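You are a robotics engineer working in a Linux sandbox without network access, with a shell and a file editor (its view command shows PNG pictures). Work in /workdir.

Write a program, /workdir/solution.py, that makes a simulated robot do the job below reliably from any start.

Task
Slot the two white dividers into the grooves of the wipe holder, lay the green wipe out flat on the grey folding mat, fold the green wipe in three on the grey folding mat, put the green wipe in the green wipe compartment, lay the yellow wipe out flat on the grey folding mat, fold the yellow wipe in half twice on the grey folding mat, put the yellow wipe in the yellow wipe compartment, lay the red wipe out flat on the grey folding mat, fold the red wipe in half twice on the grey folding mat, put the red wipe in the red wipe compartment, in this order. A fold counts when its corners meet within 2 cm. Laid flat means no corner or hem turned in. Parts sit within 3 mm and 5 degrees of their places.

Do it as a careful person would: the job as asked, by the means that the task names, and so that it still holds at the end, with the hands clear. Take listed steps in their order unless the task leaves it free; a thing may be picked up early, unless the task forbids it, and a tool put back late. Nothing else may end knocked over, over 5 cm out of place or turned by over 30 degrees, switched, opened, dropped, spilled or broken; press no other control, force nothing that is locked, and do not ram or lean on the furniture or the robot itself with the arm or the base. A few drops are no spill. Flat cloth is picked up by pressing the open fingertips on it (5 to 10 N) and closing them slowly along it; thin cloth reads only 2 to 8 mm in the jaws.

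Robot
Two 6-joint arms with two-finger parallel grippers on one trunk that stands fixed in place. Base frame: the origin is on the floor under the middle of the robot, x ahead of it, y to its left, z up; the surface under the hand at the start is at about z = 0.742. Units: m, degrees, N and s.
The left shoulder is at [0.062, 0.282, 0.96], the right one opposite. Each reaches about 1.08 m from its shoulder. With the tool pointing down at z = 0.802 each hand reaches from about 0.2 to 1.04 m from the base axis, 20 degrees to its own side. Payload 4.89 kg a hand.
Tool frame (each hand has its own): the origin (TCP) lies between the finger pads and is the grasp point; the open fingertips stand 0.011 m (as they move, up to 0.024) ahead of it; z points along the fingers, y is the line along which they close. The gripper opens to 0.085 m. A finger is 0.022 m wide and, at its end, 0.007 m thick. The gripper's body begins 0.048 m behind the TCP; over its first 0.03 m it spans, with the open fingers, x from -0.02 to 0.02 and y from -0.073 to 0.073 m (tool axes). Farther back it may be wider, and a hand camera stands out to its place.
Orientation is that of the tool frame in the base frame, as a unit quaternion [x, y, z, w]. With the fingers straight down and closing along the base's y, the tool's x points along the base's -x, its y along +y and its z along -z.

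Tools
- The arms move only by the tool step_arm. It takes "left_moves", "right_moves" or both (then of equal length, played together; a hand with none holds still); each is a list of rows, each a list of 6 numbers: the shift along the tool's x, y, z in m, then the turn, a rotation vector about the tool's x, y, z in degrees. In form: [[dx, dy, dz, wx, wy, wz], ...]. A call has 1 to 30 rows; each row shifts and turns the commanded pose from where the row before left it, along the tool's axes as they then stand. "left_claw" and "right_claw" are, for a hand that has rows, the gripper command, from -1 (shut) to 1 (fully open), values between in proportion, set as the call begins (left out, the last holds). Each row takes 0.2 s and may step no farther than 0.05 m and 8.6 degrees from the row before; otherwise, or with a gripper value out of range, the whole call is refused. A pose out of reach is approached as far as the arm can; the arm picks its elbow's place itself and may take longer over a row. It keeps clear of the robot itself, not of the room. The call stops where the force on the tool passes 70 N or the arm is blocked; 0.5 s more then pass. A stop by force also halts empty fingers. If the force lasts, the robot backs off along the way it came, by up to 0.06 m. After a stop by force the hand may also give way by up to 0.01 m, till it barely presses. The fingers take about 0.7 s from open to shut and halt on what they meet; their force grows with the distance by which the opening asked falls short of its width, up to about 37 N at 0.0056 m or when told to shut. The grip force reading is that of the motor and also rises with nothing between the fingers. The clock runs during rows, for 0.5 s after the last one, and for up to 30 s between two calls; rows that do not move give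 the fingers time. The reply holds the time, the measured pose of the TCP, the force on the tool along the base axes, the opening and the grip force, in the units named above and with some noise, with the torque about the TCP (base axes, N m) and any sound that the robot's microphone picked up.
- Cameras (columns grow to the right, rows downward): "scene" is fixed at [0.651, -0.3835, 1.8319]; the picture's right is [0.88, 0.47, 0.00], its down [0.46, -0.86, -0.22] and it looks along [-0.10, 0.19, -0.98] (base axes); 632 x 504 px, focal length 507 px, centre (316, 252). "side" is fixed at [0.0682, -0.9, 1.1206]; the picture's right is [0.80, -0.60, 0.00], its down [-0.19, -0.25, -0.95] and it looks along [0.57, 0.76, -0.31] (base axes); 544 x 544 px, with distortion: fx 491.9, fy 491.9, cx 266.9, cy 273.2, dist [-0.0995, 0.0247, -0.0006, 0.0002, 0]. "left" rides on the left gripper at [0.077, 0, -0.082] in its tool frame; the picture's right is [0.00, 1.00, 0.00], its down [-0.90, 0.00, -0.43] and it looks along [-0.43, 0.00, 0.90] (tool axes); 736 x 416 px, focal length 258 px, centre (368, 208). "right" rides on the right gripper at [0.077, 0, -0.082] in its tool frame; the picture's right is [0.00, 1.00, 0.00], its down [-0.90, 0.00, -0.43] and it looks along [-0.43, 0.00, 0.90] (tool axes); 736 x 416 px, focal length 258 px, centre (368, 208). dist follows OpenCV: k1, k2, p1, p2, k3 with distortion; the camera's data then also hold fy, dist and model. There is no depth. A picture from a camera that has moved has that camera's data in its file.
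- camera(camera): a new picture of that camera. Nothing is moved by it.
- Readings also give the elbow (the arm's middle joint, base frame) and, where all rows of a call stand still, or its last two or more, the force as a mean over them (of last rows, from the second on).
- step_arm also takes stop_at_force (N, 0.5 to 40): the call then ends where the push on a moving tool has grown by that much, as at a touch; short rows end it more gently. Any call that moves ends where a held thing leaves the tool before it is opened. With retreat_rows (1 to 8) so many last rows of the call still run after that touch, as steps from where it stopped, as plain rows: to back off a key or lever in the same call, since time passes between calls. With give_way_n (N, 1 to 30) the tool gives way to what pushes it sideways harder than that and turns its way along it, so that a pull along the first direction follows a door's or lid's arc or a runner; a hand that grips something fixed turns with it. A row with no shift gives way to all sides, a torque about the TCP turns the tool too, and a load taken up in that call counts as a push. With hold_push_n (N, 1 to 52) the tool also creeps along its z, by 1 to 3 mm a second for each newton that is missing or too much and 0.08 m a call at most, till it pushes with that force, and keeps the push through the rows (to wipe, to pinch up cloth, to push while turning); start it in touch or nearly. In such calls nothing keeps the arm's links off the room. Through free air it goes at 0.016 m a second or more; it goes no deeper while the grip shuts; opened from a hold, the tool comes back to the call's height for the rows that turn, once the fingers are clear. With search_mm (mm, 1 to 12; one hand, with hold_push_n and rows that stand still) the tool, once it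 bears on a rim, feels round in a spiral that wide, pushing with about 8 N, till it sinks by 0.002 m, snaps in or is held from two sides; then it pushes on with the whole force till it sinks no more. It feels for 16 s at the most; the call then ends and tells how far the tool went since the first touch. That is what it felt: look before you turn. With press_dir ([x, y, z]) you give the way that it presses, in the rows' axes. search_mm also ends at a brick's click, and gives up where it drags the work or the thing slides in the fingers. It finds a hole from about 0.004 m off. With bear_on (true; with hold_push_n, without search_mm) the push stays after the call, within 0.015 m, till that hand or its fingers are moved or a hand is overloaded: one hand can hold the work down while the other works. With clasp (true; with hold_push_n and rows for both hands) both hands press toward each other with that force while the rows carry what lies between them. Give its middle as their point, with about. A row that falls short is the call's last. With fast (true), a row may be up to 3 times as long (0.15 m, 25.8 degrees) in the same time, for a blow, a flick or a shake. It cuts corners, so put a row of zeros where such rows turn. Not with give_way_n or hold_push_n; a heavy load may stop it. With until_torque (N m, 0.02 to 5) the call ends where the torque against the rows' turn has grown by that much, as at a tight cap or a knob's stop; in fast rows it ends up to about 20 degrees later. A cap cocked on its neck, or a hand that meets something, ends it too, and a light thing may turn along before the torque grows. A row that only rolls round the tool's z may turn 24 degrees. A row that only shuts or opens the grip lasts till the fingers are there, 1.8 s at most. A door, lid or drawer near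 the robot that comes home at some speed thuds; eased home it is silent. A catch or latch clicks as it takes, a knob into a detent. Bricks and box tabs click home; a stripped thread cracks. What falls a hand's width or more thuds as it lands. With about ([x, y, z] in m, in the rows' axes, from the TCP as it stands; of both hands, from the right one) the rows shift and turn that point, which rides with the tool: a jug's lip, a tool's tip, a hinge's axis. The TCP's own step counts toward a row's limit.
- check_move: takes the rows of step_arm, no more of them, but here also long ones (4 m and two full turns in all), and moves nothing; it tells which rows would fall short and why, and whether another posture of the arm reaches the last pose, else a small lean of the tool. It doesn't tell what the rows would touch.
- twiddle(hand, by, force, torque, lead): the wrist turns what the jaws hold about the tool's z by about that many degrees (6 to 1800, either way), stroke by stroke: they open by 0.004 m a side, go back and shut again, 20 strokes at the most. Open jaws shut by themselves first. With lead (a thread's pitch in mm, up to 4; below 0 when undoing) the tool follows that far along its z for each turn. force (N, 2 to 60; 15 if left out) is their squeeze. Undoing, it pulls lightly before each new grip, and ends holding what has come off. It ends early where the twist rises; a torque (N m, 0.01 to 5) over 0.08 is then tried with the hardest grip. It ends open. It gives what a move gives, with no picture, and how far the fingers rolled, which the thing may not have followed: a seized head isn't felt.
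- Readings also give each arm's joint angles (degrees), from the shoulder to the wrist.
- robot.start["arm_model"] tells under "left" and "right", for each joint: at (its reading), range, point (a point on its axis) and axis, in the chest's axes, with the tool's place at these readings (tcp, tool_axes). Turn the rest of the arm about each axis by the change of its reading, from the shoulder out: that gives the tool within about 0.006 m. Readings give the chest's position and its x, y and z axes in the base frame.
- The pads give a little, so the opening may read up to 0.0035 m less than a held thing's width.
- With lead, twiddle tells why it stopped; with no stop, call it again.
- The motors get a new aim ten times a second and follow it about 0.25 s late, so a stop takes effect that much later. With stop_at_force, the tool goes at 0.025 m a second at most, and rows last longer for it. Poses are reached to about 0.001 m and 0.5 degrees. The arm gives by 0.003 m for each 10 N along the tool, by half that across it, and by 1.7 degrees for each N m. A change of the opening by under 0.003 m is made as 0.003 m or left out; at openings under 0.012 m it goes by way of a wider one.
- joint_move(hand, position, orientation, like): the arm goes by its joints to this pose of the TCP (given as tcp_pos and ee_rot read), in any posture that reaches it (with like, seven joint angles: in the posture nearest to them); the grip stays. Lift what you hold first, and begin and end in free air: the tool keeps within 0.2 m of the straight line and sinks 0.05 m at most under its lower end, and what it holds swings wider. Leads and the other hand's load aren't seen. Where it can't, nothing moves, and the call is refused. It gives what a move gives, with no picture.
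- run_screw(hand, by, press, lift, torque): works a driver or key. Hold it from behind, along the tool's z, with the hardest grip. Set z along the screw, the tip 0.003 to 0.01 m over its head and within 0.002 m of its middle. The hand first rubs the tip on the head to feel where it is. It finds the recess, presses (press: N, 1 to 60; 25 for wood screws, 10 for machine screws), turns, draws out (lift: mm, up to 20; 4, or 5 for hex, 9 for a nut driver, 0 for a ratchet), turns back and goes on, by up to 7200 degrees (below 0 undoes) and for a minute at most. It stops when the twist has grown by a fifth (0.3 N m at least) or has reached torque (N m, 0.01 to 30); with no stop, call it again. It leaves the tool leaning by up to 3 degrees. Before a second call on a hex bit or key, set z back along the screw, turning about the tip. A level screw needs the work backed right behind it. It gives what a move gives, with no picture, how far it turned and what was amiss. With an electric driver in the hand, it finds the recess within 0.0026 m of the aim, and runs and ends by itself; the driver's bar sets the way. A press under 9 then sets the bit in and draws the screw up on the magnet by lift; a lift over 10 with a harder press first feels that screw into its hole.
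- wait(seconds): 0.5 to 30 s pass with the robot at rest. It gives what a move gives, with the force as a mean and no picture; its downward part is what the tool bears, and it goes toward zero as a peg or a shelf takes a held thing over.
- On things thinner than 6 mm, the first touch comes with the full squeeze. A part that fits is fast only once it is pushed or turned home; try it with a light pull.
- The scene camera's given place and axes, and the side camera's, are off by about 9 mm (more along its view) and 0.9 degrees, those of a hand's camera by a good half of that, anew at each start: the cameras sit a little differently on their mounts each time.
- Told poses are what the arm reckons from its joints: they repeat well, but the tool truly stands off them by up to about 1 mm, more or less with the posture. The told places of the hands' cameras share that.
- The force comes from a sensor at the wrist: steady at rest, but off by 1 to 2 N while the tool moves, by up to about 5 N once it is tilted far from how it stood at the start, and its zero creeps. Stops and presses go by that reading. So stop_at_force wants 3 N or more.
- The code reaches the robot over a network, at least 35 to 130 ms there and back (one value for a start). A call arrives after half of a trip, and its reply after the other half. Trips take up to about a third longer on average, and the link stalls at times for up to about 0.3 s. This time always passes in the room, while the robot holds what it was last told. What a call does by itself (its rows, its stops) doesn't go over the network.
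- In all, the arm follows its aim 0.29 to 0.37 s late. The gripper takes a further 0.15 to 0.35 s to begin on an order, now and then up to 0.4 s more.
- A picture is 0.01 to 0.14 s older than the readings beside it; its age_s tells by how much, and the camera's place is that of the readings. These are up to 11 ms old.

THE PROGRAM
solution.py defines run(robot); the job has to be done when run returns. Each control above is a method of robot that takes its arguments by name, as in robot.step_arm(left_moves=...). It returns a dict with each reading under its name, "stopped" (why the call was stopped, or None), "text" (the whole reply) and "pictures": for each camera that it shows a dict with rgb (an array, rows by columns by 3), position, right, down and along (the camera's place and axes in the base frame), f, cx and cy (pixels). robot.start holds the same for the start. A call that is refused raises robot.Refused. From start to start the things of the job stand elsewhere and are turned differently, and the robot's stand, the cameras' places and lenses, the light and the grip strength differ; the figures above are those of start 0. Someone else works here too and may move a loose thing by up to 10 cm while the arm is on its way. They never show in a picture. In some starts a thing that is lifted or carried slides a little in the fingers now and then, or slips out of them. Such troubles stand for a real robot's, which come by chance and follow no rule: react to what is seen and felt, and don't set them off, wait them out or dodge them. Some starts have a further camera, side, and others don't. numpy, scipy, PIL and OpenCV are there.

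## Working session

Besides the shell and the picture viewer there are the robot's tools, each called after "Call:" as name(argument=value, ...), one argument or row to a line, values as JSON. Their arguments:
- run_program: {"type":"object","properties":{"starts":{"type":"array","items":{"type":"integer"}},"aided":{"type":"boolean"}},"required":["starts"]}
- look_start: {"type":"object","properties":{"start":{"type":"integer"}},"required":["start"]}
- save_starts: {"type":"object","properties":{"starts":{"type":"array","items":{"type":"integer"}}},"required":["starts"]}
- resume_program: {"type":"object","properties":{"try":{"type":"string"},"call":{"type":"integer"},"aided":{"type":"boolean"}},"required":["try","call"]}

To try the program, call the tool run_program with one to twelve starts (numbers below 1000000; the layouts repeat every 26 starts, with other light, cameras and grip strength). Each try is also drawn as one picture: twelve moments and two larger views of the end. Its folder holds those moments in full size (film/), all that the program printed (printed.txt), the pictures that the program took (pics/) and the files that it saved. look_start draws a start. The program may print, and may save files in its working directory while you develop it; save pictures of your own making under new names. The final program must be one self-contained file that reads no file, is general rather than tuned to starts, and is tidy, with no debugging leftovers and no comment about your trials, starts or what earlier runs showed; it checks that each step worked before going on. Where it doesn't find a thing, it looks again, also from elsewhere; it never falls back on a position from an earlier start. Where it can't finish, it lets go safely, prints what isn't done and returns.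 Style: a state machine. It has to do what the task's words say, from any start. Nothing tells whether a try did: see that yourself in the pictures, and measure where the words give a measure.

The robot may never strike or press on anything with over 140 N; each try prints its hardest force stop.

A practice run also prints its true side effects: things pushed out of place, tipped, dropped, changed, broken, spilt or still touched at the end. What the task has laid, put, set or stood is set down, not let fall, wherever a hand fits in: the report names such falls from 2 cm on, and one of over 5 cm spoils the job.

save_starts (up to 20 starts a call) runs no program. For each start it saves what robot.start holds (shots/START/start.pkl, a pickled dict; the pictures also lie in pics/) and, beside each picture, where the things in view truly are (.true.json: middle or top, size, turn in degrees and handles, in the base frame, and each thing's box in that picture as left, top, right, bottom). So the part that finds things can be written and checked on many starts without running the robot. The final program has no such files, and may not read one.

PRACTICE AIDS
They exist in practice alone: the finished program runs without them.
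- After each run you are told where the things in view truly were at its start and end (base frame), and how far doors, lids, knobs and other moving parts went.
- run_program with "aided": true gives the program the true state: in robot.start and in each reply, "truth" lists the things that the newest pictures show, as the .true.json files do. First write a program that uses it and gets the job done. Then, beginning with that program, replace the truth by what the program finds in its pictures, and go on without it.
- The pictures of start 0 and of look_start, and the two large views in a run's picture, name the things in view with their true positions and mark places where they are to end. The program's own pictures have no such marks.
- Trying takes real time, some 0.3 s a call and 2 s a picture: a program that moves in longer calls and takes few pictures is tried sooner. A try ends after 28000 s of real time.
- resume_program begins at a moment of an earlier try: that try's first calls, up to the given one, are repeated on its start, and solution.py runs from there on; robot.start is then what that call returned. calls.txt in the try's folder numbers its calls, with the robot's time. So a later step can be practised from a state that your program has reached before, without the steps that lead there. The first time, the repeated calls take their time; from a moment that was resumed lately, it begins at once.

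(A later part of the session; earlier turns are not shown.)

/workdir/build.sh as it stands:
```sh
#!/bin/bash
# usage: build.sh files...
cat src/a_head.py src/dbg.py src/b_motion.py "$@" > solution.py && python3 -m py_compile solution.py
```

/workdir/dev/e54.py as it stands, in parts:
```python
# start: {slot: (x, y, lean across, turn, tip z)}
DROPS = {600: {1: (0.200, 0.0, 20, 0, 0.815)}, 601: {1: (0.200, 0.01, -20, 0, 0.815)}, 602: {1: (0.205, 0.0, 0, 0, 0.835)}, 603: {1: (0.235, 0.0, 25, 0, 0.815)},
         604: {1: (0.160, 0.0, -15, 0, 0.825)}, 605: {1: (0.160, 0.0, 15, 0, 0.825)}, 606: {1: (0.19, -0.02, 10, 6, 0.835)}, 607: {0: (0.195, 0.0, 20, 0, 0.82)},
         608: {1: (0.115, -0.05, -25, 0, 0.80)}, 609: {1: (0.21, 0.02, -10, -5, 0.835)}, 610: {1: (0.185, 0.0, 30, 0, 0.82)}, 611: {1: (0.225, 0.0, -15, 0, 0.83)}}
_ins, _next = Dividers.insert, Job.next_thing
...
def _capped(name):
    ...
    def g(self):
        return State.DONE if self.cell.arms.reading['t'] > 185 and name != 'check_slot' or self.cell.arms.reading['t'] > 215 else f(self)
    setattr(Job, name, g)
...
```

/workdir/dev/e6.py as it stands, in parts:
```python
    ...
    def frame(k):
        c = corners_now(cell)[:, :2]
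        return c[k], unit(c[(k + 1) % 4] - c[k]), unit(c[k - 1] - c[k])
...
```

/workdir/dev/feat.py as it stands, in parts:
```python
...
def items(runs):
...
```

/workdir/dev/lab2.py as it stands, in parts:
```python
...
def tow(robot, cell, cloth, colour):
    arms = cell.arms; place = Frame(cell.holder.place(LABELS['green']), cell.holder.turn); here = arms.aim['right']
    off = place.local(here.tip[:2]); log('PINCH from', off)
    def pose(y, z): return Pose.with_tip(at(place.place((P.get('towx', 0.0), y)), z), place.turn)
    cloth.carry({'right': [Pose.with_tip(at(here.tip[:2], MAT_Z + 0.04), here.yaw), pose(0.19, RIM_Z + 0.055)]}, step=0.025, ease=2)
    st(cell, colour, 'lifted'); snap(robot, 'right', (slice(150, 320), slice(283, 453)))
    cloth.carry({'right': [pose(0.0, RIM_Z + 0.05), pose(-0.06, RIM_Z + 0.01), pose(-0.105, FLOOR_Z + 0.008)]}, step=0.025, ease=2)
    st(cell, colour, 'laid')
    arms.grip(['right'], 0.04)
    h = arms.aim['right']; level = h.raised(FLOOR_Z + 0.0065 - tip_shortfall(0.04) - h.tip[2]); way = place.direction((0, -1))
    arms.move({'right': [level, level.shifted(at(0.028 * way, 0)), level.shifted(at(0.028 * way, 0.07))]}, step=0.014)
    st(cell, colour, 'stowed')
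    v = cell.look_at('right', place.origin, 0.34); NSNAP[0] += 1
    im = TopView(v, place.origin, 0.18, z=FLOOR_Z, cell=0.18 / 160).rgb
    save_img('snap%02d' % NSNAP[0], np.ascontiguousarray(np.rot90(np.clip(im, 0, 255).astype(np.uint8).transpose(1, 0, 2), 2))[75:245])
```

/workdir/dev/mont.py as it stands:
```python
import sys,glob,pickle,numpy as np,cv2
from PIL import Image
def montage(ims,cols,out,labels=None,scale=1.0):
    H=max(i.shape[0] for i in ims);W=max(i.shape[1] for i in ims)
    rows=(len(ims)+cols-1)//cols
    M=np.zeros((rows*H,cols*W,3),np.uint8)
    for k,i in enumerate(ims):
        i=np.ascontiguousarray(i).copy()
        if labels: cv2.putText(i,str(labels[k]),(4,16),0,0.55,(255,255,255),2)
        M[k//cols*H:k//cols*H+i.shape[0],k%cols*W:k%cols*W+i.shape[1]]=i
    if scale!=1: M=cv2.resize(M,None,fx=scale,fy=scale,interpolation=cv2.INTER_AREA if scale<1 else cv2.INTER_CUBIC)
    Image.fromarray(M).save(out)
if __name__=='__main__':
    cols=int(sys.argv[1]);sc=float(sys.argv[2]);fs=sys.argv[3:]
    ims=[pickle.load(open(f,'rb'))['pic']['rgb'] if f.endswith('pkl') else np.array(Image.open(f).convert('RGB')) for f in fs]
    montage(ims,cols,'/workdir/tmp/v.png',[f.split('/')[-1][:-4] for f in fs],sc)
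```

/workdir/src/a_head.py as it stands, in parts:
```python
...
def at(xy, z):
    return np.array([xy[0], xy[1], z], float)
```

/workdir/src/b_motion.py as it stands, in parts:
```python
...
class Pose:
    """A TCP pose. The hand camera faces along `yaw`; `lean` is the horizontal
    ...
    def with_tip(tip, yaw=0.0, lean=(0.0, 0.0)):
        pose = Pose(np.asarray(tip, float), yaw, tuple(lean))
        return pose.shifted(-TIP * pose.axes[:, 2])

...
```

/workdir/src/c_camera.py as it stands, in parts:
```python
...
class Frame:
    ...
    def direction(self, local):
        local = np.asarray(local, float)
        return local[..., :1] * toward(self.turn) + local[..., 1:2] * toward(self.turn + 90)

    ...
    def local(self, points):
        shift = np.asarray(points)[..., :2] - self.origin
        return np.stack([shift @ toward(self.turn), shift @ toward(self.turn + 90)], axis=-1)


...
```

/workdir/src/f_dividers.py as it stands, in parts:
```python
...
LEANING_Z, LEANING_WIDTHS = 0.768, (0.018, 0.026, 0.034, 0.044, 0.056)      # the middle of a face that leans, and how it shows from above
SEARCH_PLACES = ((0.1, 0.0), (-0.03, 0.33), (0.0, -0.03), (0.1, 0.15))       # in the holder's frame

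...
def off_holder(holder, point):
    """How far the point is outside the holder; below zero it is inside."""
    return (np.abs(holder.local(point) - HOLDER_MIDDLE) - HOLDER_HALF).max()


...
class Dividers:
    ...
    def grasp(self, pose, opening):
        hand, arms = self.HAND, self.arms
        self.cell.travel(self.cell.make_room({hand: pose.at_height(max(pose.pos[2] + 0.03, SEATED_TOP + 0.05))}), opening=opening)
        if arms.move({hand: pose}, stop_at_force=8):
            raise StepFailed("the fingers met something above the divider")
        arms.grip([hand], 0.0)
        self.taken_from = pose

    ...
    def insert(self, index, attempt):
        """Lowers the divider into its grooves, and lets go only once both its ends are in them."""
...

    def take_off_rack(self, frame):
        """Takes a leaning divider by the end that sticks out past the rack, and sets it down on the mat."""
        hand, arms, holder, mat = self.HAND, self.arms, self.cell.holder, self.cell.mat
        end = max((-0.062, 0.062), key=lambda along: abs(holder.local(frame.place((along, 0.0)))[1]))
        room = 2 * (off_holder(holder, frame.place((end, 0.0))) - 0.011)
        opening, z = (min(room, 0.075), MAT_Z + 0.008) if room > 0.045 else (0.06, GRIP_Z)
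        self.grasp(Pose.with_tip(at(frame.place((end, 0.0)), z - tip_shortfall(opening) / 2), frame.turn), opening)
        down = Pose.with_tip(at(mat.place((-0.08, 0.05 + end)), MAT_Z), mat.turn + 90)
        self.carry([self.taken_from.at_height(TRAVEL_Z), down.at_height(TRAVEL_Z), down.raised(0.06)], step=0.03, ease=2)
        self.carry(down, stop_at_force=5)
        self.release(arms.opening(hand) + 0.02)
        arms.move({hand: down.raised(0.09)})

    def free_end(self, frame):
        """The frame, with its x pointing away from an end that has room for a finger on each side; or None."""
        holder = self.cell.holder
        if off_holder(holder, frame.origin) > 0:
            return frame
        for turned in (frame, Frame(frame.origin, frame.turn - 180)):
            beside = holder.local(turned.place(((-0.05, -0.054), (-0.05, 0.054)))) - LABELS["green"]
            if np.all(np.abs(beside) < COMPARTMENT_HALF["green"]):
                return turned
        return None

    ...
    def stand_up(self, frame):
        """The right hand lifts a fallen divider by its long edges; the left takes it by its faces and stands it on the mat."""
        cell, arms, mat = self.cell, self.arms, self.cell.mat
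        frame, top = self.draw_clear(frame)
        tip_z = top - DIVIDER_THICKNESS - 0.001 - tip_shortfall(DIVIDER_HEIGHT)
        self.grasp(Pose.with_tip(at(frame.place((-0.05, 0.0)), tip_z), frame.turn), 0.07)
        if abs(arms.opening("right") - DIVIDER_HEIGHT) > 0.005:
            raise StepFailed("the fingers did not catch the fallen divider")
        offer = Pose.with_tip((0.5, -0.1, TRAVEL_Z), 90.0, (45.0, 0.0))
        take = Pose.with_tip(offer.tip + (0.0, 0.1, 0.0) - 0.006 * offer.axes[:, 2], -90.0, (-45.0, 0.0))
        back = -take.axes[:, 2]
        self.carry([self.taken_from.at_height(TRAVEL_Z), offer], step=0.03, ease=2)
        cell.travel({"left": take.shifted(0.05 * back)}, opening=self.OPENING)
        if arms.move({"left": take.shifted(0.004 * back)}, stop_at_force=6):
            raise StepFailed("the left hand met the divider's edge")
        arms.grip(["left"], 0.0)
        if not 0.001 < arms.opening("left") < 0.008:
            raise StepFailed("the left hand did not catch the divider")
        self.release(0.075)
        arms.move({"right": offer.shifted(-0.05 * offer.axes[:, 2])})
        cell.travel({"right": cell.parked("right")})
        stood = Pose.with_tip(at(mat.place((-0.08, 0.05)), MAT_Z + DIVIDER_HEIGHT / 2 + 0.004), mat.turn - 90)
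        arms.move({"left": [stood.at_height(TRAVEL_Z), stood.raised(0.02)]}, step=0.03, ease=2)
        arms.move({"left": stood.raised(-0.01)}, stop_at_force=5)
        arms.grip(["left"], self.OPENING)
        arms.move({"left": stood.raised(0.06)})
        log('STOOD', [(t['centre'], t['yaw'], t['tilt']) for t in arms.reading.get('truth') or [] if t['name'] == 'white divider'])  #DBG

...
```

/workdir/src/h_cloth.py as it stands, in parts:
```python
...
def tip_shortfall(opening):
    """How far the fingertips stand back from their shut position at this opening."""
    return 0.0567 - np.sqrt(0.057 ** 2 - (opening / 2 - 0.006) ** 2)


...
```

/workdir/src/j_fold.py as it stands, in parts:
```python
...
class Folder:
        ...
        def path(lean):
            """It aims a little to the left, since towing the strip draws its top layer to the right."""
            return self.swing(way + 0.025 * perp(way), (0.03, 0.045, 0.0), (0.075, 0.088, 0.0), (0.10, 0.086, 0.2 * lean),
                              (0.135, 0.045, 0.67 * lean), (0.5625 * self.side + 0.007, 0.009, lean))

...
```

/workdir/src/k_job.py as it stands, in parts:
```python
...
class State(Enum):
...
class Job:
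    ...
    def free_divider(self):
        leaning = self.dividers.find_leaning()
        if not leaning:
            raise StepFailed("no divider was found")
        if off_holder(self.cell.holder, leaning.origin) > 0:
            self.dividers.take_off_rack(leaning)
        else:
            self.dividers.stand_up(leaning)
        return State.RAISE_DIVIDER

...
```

```bash
cd /workdir; python - <<'E'
import sys,glob,pickle,cv2,numpy as np
sys.path.insert(0,'dev')
from mont import montage
ims=[];lab=[]
for s in (600,603,604,605,607):
    F=sorted(glob.glob(f'runs/138_start{s}/look*_right.pkl'))
    L=[pickle.load(open(f,'rb')) for f in F]
    # last picture whose camera is near the rack
    for f,l in list(zip(F,L))[::-1]:
        c=np.array(l['pic']['position'])[:2]-l['holder'][0]
        if abs(c[0]-0.1)<0.03 and abs(c[1]+0.08)<0.03:
            ims.append(cv2.resize(l['pic']['rgb'][20:260,220:420],None,fx=1.8,fy=1.8,interpolation=cv2.INTER_CUBIC)); lab.append(s); break
im=cv2.imread('runs/137_start522/pics/043_right.png')[...,::-1]; ims.append(cv2.resize(im[40:280,280:480],None,fx=1.8,fy=1.8,interpolation=cv2.INTER_CUBIC)); lab.append('rack')
montage(ims,3,'tmp/a.png',lab)
E
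```

```text
(no output)
```

View /workdir/tmp/a.png

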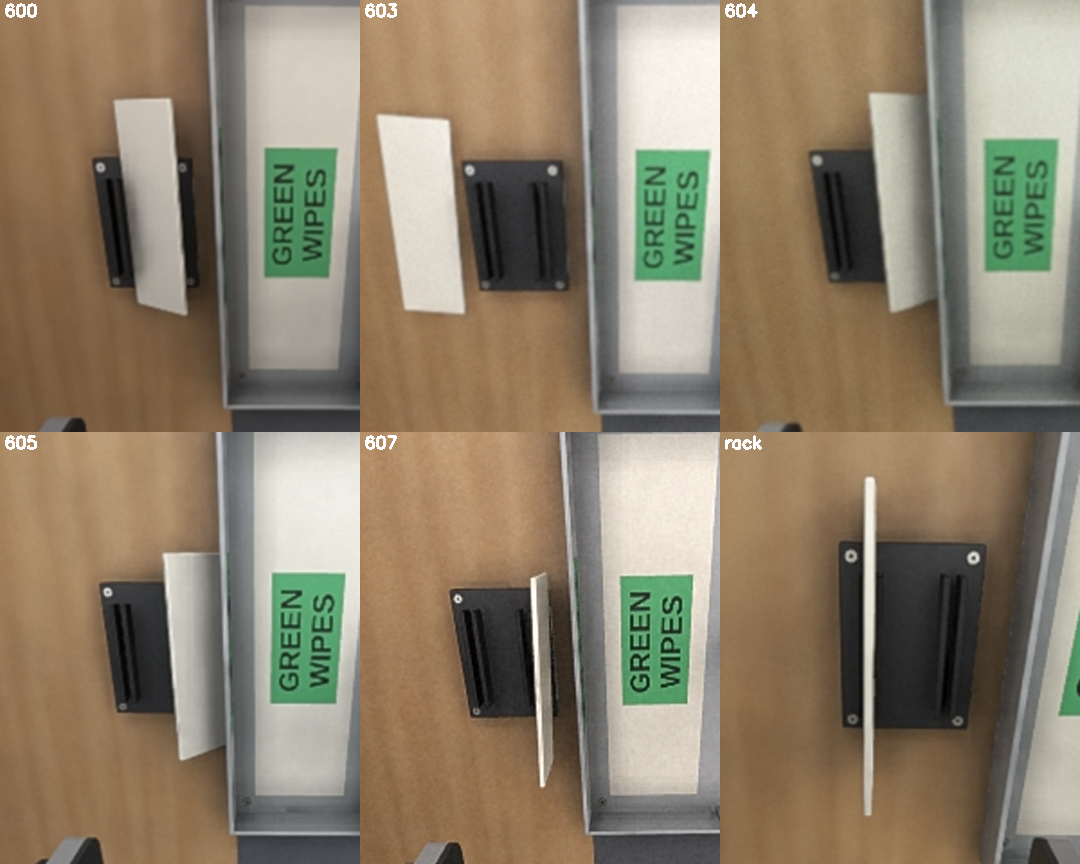

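```bash
cd /workdir; for s in 600 601; do echo "== $s"; grep -A6 "STATE FREE_DIV" runs/138_start$s/log.txt | head -7 | tail -3 | sed 's/np.float64//g; s/^\[ *[0-9]*\] *//' | cut -c1-170; done; for s in 602 606 608 609 610 611; do echo "== $s"; grep "DROPPED\|STATE\|FAILED" runs/138_start$s/log.txt | awk '/DROPPED/{f=1} f' | sed "s/^\[ *[0-9]*\] *//; s/STATE //; s/\['green'\]//" | tr '\n' ';' | cut -c1-420; echo; done; for s in 609 610 611; do echo "== $s";  grep -A12 "STATE FREE_DIV" runs/138_start$s/log.txt | head -13 | tail -10 | sed 's/np.float64//g; s/^\[ *[0-9]*\] *//' | cut -c1-170; done; echo; sed -n '/STATE SLOT_DIV/,/DROPPED/p' runs/138_start604/log.txt | grep -v "look\|fast" | sed 's/np.float64//g; s/^\[ *[0-9]*\] *//' | cut -c1-190 | head -32
```

```text
== 600
t=88.8 (3.8s, real 2.0) l [0.48, 0.3147, 1.0498] e0 F[-0.2, 0.2, 0.5] o0.0741 r [0.7603, -0.5413, 0.8496] e0 F[-0.1, 0.2, 0.9] o0.0741 {'fast': True}  
t=92.3 (3.5s, real 2.7) r [0.7606, -0.5412, 0.789] e20 F[0.4, 0.0, 2.0] o0.0745 {'stop_at_force': 8} stopped in row 2 (right hand): the force on the tool changed by as mu
FAILED the fingers met something above the divider
== 601
t=87.1 (3.7s, real 2.8) l [0.4794, 0.4143, 1.0503] e1 F[0.5, 0.1, -0.3] o0.0739 r [0.8603, -0.2969, 0.8515] e2 F[0.2, -0.7, 1.0] o0.0744 {'fast': True}  
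t=90.7 (3.6s, real 2.4) r [0.8611, -0.2963, 0.7888] e20 F[0.3, -0.5, 1.2] o0.0744 {'stop_at_force': 8} stopped in row 2 (right hand): the force on the tool changed by as 
FAILED the fingers met something above the divider
== 602
DROPPED [([0.001, 0.085], 0.772, -90.0, 0), ([0.206, 0.0], 0.78, -90.0, 0)];FAILED forced drop;CHECK_SLOT  66;RAISE_DIVIDER  69;TAKE_DIVIDER  73;SLOT_DIVIDER  86;CHECK_SLOT  96;

== 606
DROPPED [([0.0, 0.087], 0.772, -90.0, 0), ([0.16, -0.051], 0.761, -90.0, 135)];FAILED forced drop;CHECK_SLOT  75;RAISE_DIVIDER  78;TAKE_DIVIDER  83;FREE_DIVIDER  94;RAISE_DIVIDER  115;TAKE_DIVIDER  163;SLOT_DIVIDER  180;CHECK_SLOT  193;

== 608
DROPPED [([-0.0, 0.086], 0.772, -90.0, 0), ([0.104, -0.05], 0.772, -90.0, 0)];FAILED forced drop;CHECK_SLOT  68;RAISE_DIVIDER  69;TAKE_DIVIDER  73;SLOT_DIVIDER  85;CHECK_SLOT  95;

== 609
DROPPED [([0.001, 0.086], 0.772, -90.0, 0), ([0.21, -0.001], 0.769, -90.0, 58)];FAILED forced drop;CHECK_SLOT  70;RAISE_DIVIDER  72;FAILED the fallen divider could not be drawn clear;TAKE_DIVIDER  84;FREE_DIVIDER  95;RAISE_DIVIDER  119;TAKE_DIVIDER  124;SLOT_DIVIDER  138;CHECK_SLOT  150;

== 610
DROPPED [([-0.0, 0.087], 0.772, -90.0, 0), ([0.216, 0.001], 0.772, -90.0, 90)];FAILED forced drop;CHECK_SLOT  67;RAISE_DIVIDER  70;TAKE_DIVIDER  111;SLOT_DIVIDER  126;CHECK_SLOT  138;

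== 611
DROPPED [([-0.0, 0.087], 0.772, -90.0, 0), ([0.197, 0.001], 0.772, -90.0, 90)];FAILED forced drop;CHECK_SLOT  64;RAISE_DIVIDER  66;TAKE_DIVIDER  107;SLOT_DIVIDER  121;CHECK_SLOT  133;

== 609
faces (0.018, 0.026, 0.034, 0.044, 0.056) [([0.211, 0.0], (90.0)), ([-0.029, 0.076], (90.0))] [0.76 0.65]
t=100.8 (3.8s, real 2.6) l [0.4801, 0.4155, 1.0499] e0 F[0.3, 0.0, 0.1] o0.0749 r [0.8834, -0.3098, 0.8495] e1 F[-0.2, -0.1, 0.4] o0.0752 {'fast': True}  
t=104.8 (4.0s, real 3.2) r [0.8835, -0.3099, 0.7678] e1 F[-0.2, 0.2, 0.3] o0.0752 {'stop_at_force': 8}  
t=107.3 (2.5s, real 2.9) r [0.8831, -0.3095, 0.7762] e8 F[-7.3, 0.6, 15.4] o0.004   
t=113.4 (6.1s, real 8.4) r [0.5579, 0.1061, 0.8181] e7 F[-0.4, 0.0, -0.3] o0.004   
DIV 0.004 [([0.673, -0.287, 0.772], -90.0, 0), ([0.558, 0.041, 0.822], -90.0, 0)]
t=116.5 (3.1s, real 4.3) r [0.5577, 0.1074, 0.7658] e1 F[-0.3, 0.1, 0.3] o0.004 {'stop_at_force': 5} stopped in row 2 (right hand): the force on the tool changed by as mu
DIV 0.004 [([0.673, -0.287, 0.772], -90.0, 0), ([0.558, 0.042, 0.77], -90.0, 0)]
t=117.8 (1.3s, real 1.0) r [0.5576, 0.1074, 0.7658] e1 F[-0.2, -0.1, -0.1] o0.024   
t=119.0 (1.2s, real 0.8) r [0.5575, 0.1072, 0.8555] e1 F[0.3, -0.3, 0.1] o0.024   
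== 610
== 611

STATE SLOT_DIVIDER ['green'] 24
t=26.1 (2.6s, real 2.5) r [0.5734, -0.3861, 0.8502] e1 F[0.1, 0.1, -0.4] o0.004   
DIV 0.004 [([0.574, -0.388, 0.825], -90.0, 0), ([0.795, -0.465, 0.78], -90.0, 0)]
t=28.8 (2.7s, real 2.9) r [0.5731, -0.3862, 0.8136] e22 F[0.2, 0.4, 1.2] o0.004 {'stop_at_force': 8} stopped in row 2 (right hand): the force on the tool changed by as much as was asked; the
DIV 0.004 [([0.573, -0.389, 0.79], -90.0, 13), ([0.795, -0.465, 0.78], -90.0, 0)]
FAILED the divider does not enter its grooves
t=30.1 (1.3s, real 1.1) l [0.4797, 0.3153, 1.0508] e1 F[-0.6, -0.2, 0.0] o0.04   
t=35.7 (3.2s, real 3.3) r [0.7503, -0.4638, 0.8555] e1 F[0.0, -0.1, 0.0] o0.004   
t=38.7 (3.0s, real 2.6) r [0.7514, -0.4643, 0.8045] e3 F[-0.2, -2.0, 6.4] o0.004 {'stop_at_force': 12}  
t=40.7 (2.0s, real 1.8) r [0.7514, -0.4643, 0.8044] e3 F[-0.1, 0.1, 0.3] o0.0239   
STATE CHECK_SLOT ['green'] 41
seated None [([0.179, 0.005], 0.78, -90.0, 0), ([0.222, 0.007], 0.78, -90.0, 0)]
STATE RAISE_DIVIDER ['green'] 43
faces [0.056] [([0.218, 0.008], (90.0))] [0.75]
t=49.6 (1.5s, real 0.9) r [0.7917, -0.4649, 0.8204] e75 F[-0.1, 0.6, 1.3] o0.0805 {'stop_at_force': 4} stopped in row 1 (right hand): the force on the tool changed by as much as was asked; t
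fallen 0.8074 [] [] [([0.179, 0.005], 0.78, -90.0, 0), ([0.222, 0.007], 0.78, -90.0, 0)]
FAILED the fallen divider could not be drawn clear
t=54.8 (0.9s, real 0.6) r [0.8103, -0.4639, 0.959] e0 F[-0.2, 0.1, -0.4] o0.0851   
STATE TAKE_DIVIDER ['green'] 55
faces [0.005] [([0.179, 0.008], (90.0)), ([0.223, 0.008], (90.0))] [0.97 0.95]
trace_divider Frame(origin=array([ 0.7512, -0.4646]), turn=(89.88644418995794)) [ True  True] 0.808 0.16472426632814313
t=63.9 (2.6s, real 1.6) r [0.7516, -0.4657, 0.8056] e1 F[-0.3, 0.3, 0.1] o0.0259 {'stop_at_force': 8}  
t=65.7 (1.8s, real 1.7) r [0.7514, -0.4658, 0.8057] e1 F[-1.6, 0.0, 0.7] o0.004   
t=67.5 (1.8s, real 2.5) r [0.751, -0.4658, 0.8651] e1 F[-0.5, 0.2, -0.9] o0.004   
DIV 0.004 [([0.751, -0.467, 0.84], -90.0, 0), ([0.795, -0.465, 0.78], -90.0, 0)]
STATE SLOT_DIVIDER ['green'] 68
t=70.1 (2.6s, real 3.6) r [0.5727, -0.386, 0.8484] e2 F[-0.1, 0.1, -0.2] o0.004   
DIV 0.004 [([0.573, -0.387, 0.823], -90.0, 0), ([0.795, -0.465, 0.78], -90.0, 0)]
t=73.2 (3.1s, real 4.4) r [0.573, -0.3858, 0.7975] e6 F[0.3, 0.4, 0.7] o0.004 {'stop_at_force': 8} stopped in row 2 (right hand): the force on the tool changed by as much as was asked; the c
DIV 0.004 [([0.573, -0.387, 0.772], -90.0, 0), ([0.795, -0.465, 0.78], -90.0, 0)]
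t=74.8 (1.6s, real 2.5) r [0.5732, -0.3858, 0.7974] e0 F[-2.8, 0.4, 15.3] o0.004 {'hold_push_n': 15}  
t=76.6 (1.8s, real 2.0) r [0.5732, -0.3858, 0.7974] e4 F[-0.2, 0.5, 0.2] o0.0259   
```

```bash
cd /workdir; python - <<'E'
p='src/f_dividers.py'; s=open(p).read()
def rep(a,b):
    global s
    assert s.count(a)==1,(a,s.count(a)); s=s.replace(a,b)
rep('''SEARCH_PLACES = (''','''# Ways to take it: the fingertips' height, the opening, and the room that the nearer finger leaves to the holder's wall.
LEANING_GRIPS = ((0.7535, 0.075, 0.021), (0.770, 0.040, 0.014), (0.7845, 0.060, -0.03))
END_HOLD = 0.065            # so far from its middle a fallen divider is taken, clear of the rack
SEARCH_PLACES = (''')
i=s.index("    def take_off_rack"); j=s.index("        down = Pose.with_tip(at(mat.place((-0.08, 0.05 + end))")
s=s[:i]+'''    def take_off_rack(self, frame, attempt):
        """Takes a leaning divider by the end that sticks out past the rack, and sets it down on the mat."""
        hand, arms, holder, mat = self.HAND, self.arms, self.cell.holder, self.cell.mat
        end = max((-END_HOLD, END_HOLD), key=lambda along: abs(holder.local(frame.place((along, 0.0)))[1]))
        off = off_holder(holder, frame.place((end, 0.0)))
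        z, opening, room = LEANING_GRIPS[(attempt + int(off < 0.04)) % len(LEANING_GRIPS)]
        place = frame.place((end, 0.0)) + holder.direction((max(0.0, room + opening / 2 - off), 0.0))
        self.grasp(Pose.with_tip(at(place, z - tip_shortfall(opening)), frame.turn), opening)
'''+s[j:]
rep("((-0.05, -0.054), (-0.05, 0.054))","((-END_HOLD, -0.054), (-END_HOLD, 0.054))")
rep("frame.place((-0.05, 0.0)), tip_z)","frame.place((-END_HOLD, 0.0)), tip_z)")
rep("offer.tip + (0.0, 0.1, 0.0)","offer.tip + (0.0, END_HOLD + 0.04, 0.0)")
open(p,'w').write(s)
p='src/k_job.py'; s=open(p).read()
rep("take_off_rack(leaning)","take_off_rack(leaning, self.visits[State.FREE_DIVIDER] - 1)")
open(p,'w').write(s)
E
cat > dev/rp5.py <<'E'
import pickle,numpy as np,sys
R=pickle.load(open('tmp/story137.pkl','rb'))
f=lambda a:' '.join('%3.0f'%x for x in 1000*np.ravel(a))
rows=[]
for d,S in R.items():
    T=[p for p in S if p['kind']!='.']
    for i,p in enumerate(T[:-1]):
        if p.get('flat') and T[i+1]['kind']=='h':
            j=i+1
            while j<len(T) and T[j]['kind'] in 'hq': j+=1
            ks=''.join(t['kind'] for t in T[i+1:j+1])
            out='h-' if 'q' not in ks else 'q-' if 'S' not in ks else '??'
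            if ks.startswith('hhh') and 'q' not in ks: out='c-'
            if out=='??':
                later=[t for t in T[j:] if t.get('col')==p['col']]
                out='S-' if later else 'OK'
            c=p['corners']; k=np.argmin(c.sum(axis=1)); c=np.roll(c,-k,axis=0); m=np.roll(p['miss'],-k); sd=np.roll(p['sides'],-k); dn=np.roll(p['dent'],-k)
            ang=np.degrees(np.arctan2(*(c[1]+c[2]-c[0]-c[3])[::-1]))
            h=T[i+1]
            rows.append((out,f"{out} {d[-3:]} {p['col'][0]} ms {f(m)} sd {f(sd)} dent {f(dn)} sk {f(p['skew'])} ang {ang:3.0f} mid {f(c.mean(axis=0))} | h bl1 {f(h['blunt'][1])} sb {f(h['setback'])}"))
for r in sorted(rows): print(r[1])
E
python dev/rp5.py
```

```text
OK 520 y ms   2   6   5  10 sd 274 280 278 280 dent   2   2   1   1 sk   0 ang   3 mid   1   8 | h bl1   9 sb  14
OK 524 r ms   2   1   1   5 sd 280 277 277 281 dent   0   2   1   1 sk   4 ang   0 mid   1  30 | h bl1   5 sb   0
OK 524 y ms   5   6   7  10 sd 274 271 280 280 dent   0   2   1   2 sk   1 ang   3 mid   3   3 | h bl1   9 sb   0
OK 526 r ms   4   3   4   4 sd 276 268 281 280 dent   1   1   6   2 sk   2 ang  -1 mid  -7  11 | h bl1   5 sb   0
OK 526 y ms   7  -2   2   5 sd 276 276 274 280 dent   1   6   0   3 sk   4 ang  -0 mid -11   4 | h bl1   7 sb   0
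OK 528 r ms   4  -1  -1   6 sd 275 278 275 275 dent   1   3   1   2 sk  11 ang  -0 mid -12  11 | h bl1   4 sb   0
OK 528 y ms   3   1   4   5 sd 265 278 276 277 dent   1   3   1   1 sk   6 ang  -1 mid -11  12 | h bl1   6 sb   0
OK 532 r ms   5   2   2   6 sd 273 278 282 282 dent   1   1   1   1 sk   1 ang  -4 mid  16  20 | h bl1   3 sb   0
OK 532 y ms  13   2  -0   3 sd 280 280 278 278 dent   1   1   1   1 sk  11 ang  -1 mid  -3  15 | h bl1   3 sb   0
OK 536 r ms  13   1   3   2 sd 277 276 270 273 dent   0   5   2   1 sk  16 ang  -0 mid  -4  19 | h bl1   6 sb   0
OK 536 y ms   4   3   0   7 sd 279 280 281 285 dent   0   1   1   1 sk  11 ang   1 mid  -4  12 | h bl1   3 sb   0
OK 538 r ms   2  -0   3   3 sd 281 278 270 280 dent   1   2   1   2 sk  10 ang  -0 mid  -7  18 | h bl1   4 sb   0
OK 538 y ms   5  -1  -2   4 sd 274 279 278 278 dent   0   4   1   1 sk   7 ang  -1 mid -11  13 | h bl1   5 sb   0
OK 540 y ms  11   1   5   4 sd 275 275 275 281 dent   0   3   1   1 sk   1 ang  -0 mid  -8  10 | h bl1   6 sb   0
OK 542 r ms   4  -1   3   3 sd 276 274 274 280 dent   1   2   1   1 sk  10 ang  -5 mid  12  23 | h bl1   5 sb   0
OK 542 y ms   3   0   8   0 sd 279 280 271 280 dent   1   2   1   1 sk   1 ang  -3 mid  15  22 | h bl1   5 sb   0
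S- 520 y ms   2   4   3  11 sd 281 278 274 277 dent   0   2   1   1 sk   7 ang  -0 mid  -9  15 | h bl1   5 sb   0
S- 530 y ms   2  -0   2   0 sd 277 276 269 278 dent   0   4   1   0 sk  13 ang  -0 mid  -1  16 | h bl1   6 sb   0
S- 534 y ms   2   9   4   9 sd 279 280 282 277 dent   1   2   1   1 sk   5 ang   4 mid -19  27 | h bl1   5 sb   1
S- 536 r ms   4   5  -1   9 sd 277 271 271 279 dent   1   2   2   2 sk   0 ang   0 mid  17   8 | h bl1   6 sb  12
S- 536 r ms   6  -3   2   5 sd 270 275 281 282 dent   1   2   2   2 sk   9 ang  -2 mid  -3  19 | h bl1   2 sb   0
S- 536 r ms   7   5   8   5 sd 277 268 277 281 dent   2   2   1   3 sk  10 ang  -6 mid   4  25 | h bl1   7 sb   0
S- 536 r ms  12  -2  -2   4 sd 279 278 276 276 dent   1   5   1   2 sk   3 ang   1 mid   1  12 | h bl1   4 sb   0
S- 540 y ms   5   1   1   5 sd 282 275 280 277 dent   0   1   2   1 sk   1 ang   0 mid  -5  12 | h bl1   6 sb   0
c- 526 y ms   7  -1   3   2 sd 275 277 283 278 dent   1   2   1   1 sk  10 ang  -1 mid  -2  23 | h bl1   2 sb   2
c- 540 r ms   4   2   1   3 sd 280 283 273 277 dent   0   2   1   2 sk   7 ang   3 mid   1   6 | h bl1   4 sb   0
c- 540 r ms  10   3   4   2 sd 276 282 278 274 dent   6   2   1   2 sk   2 ang   3 mid   7 -14 | h bl1   5 sb   0
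h- 520 y ms   3   8  -3   6 sd 274 273 271 281 dent   0   4   2   1 sk   6 ang  -0 mid  -9   8 | h bl1   7 sb  20
h- 520 y ms   4   2  -0   4 sd 274 279 279 278 dent   1   3   1   1 sk  12 ang  -0 mid  -8  11 | h bl1  13 sb  12
h- 520 y ms   6   4   1   8 sd 276 274 283 281 dent   2   2   1   1 sk   8 ang   1 mid   1   3 | h bl1   4 sb  20
h- 526 y ms   3   7   0   3 sd 273 280 276 281 dent   2   2   1   0 sk   5 ang   3 mid  -0   2 | h bl1   8 sb   0
h- 526 y ms   7  -1   5   5 sd 275 271 275 279 dent   1   2   2   1 sk   5 ang   5 mid   4   6 | h bl1  12 sb   0
h- 528 y ms   4  -2  11   6 sd 271 271 284 278 dent   1   2   1   1 sk  13 ang  -2 mid  10  25 | h bl1  10 sb   0
h- 530 y ms   4  -0   3   6 sd 279 280 278 277 dent   1   1   1   2 sk  12 ang   2 mid  -8  11 | h bl1  10 sb  14
h- 532 r ms   3  -0   2   4 sd 272 277 284 276 dent   0   4   2   2 sk  17 ang  -0 mid  -4  16 | h bl1   5 sb  23
h- 532 y ms   4  -1   0   5 sd 276 276 277 278 dent   1   3   0   1 sk   7 ang   1 mid   1   4 | h bl1   7 sb   0
h- 532 y ms  11   6  -0   1 sd 273 275 282 284 dent   1   2   0   1 sk  12 ang  -1 mid  -4   2 | h bl1  11 sb   0
h- 534 y ms   1  11  -2   9 sd 278 276 274 281 dent   1   3   1   1 sk   7 ang   2 mid  13   6 | h bl1   6 sb  38
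h- 534 y ms   3  -1  -1   7 sd 279 274 279 280 dent   0   2   1   3 sk   1 ang  -1 mid  -8  12 | h bl1  14 sb  10
h- 540 r ms   5   9   0  13 sd 273 272 278 275 dent   2   1   3   1 sk   0 ang   1 mid   1  -2 | h bl1   6 sb  38
h- 540 r ms   6   1   2   5 sd 276 280 267 278 dent   0   2   1   3 sk   2 ang   2 mid  -8   9 | h bl1  10 sb   4
h- 540 r ms   6  -1   7   4 sd 271 274 270 280 dent   1   6   2   3 sk   1 ang   1 mid  12  10 | h bl1  10 sb   4
h- 542 y ms   4  -2  -2   2 sd 277 279 277 280 dent   1   4   1   1 sk   1 ang  -0 mid   3  13 | h bl1   4 sb   0
q- 520 r ms   2   3   4  12 sd 271 276 283 282 dent   1   2   1   0 sk   3 ang   3 mid   3   8 | h bl1   5 sb   5
q- 520 r ms   3   1   0   7 sd 271 274 279 278 dent   1   2   0   1 sk   2 ang   1 mid -24  -3 | h bl1   7 sb   0
q- 520 r ms   3   5   2  12 sd 279 277 276 285 dent   1   3   1   1 sk   7 ang   1 mid -30  36 | h bl1   9 sb   6
q- 520 r ms   4   5  -1   2 sd 274 280 279 278 dent   1   3   1   1 sk   7 ang   0 mid  -3   9 | h bl1   4 sb   0
q- 520 y ms   3   4   0  10 sd 279 272 279 279 dent   3   1   2   2 sk   0 ang   4 mid   2   2 | h bl1   7 sb   0
q- 524 y ms   5   2   1   5 sd 274 277 281 280 dent   5   2   1   1 sk   4 ang   1 mid  -6   8 | h bl1   5 sb  14
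q- 524 y ms   7   4   3   5 sd 269 280 280 279 dent   1   5   1   1 sk  10 ang   2 mid   1   1 | h bl1   8 sb   6
q- 524 y ms   8   1   1  10 sd 284 277 276 277 dent   2   2   1   6 sk   1 ang  -4 mid  12  22 | h bl1   4 sb   0
q- 528 y ms   4   4  -1   6 sd 283 277 277 276 dent   1   2   1   1 sk   1 ang  -0 mid  -8  -2 | h bl1   4 sb   7
q- 532 r ms   4   3  -0   9 sd 277 279 279 271 dent   2   1   1   2 sk   4 ang  -1 mid  -9   6 | h bl1   5 sb   0
q- 534 y ms   4   5   2   7 sd 278 278 279 280 dent   0   1   0   1 sk   6 ang   0 mid  -3   7 | h bl1   4 sb   5
q- 534 y ms  10   3   0   3 sd 276 280 280 278 dent   4   1   1   1 sk   1 ang  -3 mid   5  17 | h bl1   7 sb   0
q- 536 r ms   3  -2  -1   6 sd 270 275 278 277 dent   1   5   1   2 sk   7 ang  -1 mid -10  12 | h bl1   7 sb   0
q- 536 r ms   4   1  -2   9 sd 272 275 277 281 dent   1   5   1   1 sk   8 ang  -3 mid  -4  19 | h bl1   9 sb   0
q- 536 r ms   5   1   7  13 sd 274 279 283 280 dent   1   2   1   3 sk   9 ang   2 mid   8  12 | h bl1   6 sb   0
```

```bash
cd /workdir; python - <<'E'
s=open('dev/e54.py').read()
s=s.replace("602: {1: (0.205, 0.0, 0, 0, 0.835)}","602: {1: (0.09, -0.05, 30, 0, 0.81)}").replace("608: {1: (0.115, -0.05, -25, 0, 0.80)}","608: {1: (0.105, -0.05, -30, 0, 0.815)}").replace("609: {1: (0.21, 0.02, -10, -5, 0.835)}","609: {1: (0.06, -0.07, -30, 4, 0.81)}").replace("611: {1: (0.225, 0.0, -15, 0, 0.83)}","611: {1: (0.10, -0.08, 25, 0, 0.815)}").replace("607: {0: (0.195, 0.0, 20, 0, 0.82)}","607: {0: (0.18, 0.0, -15, 0, 0.83)}")
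s=s.replace("> 185 and","> 165 and").replace("> 215 else","> 190 else")
open('dev/e54.py','w').write(s)
E
./build.sh src/[c-k]_*.py dev/e54.py
```

```text
(no output)
```

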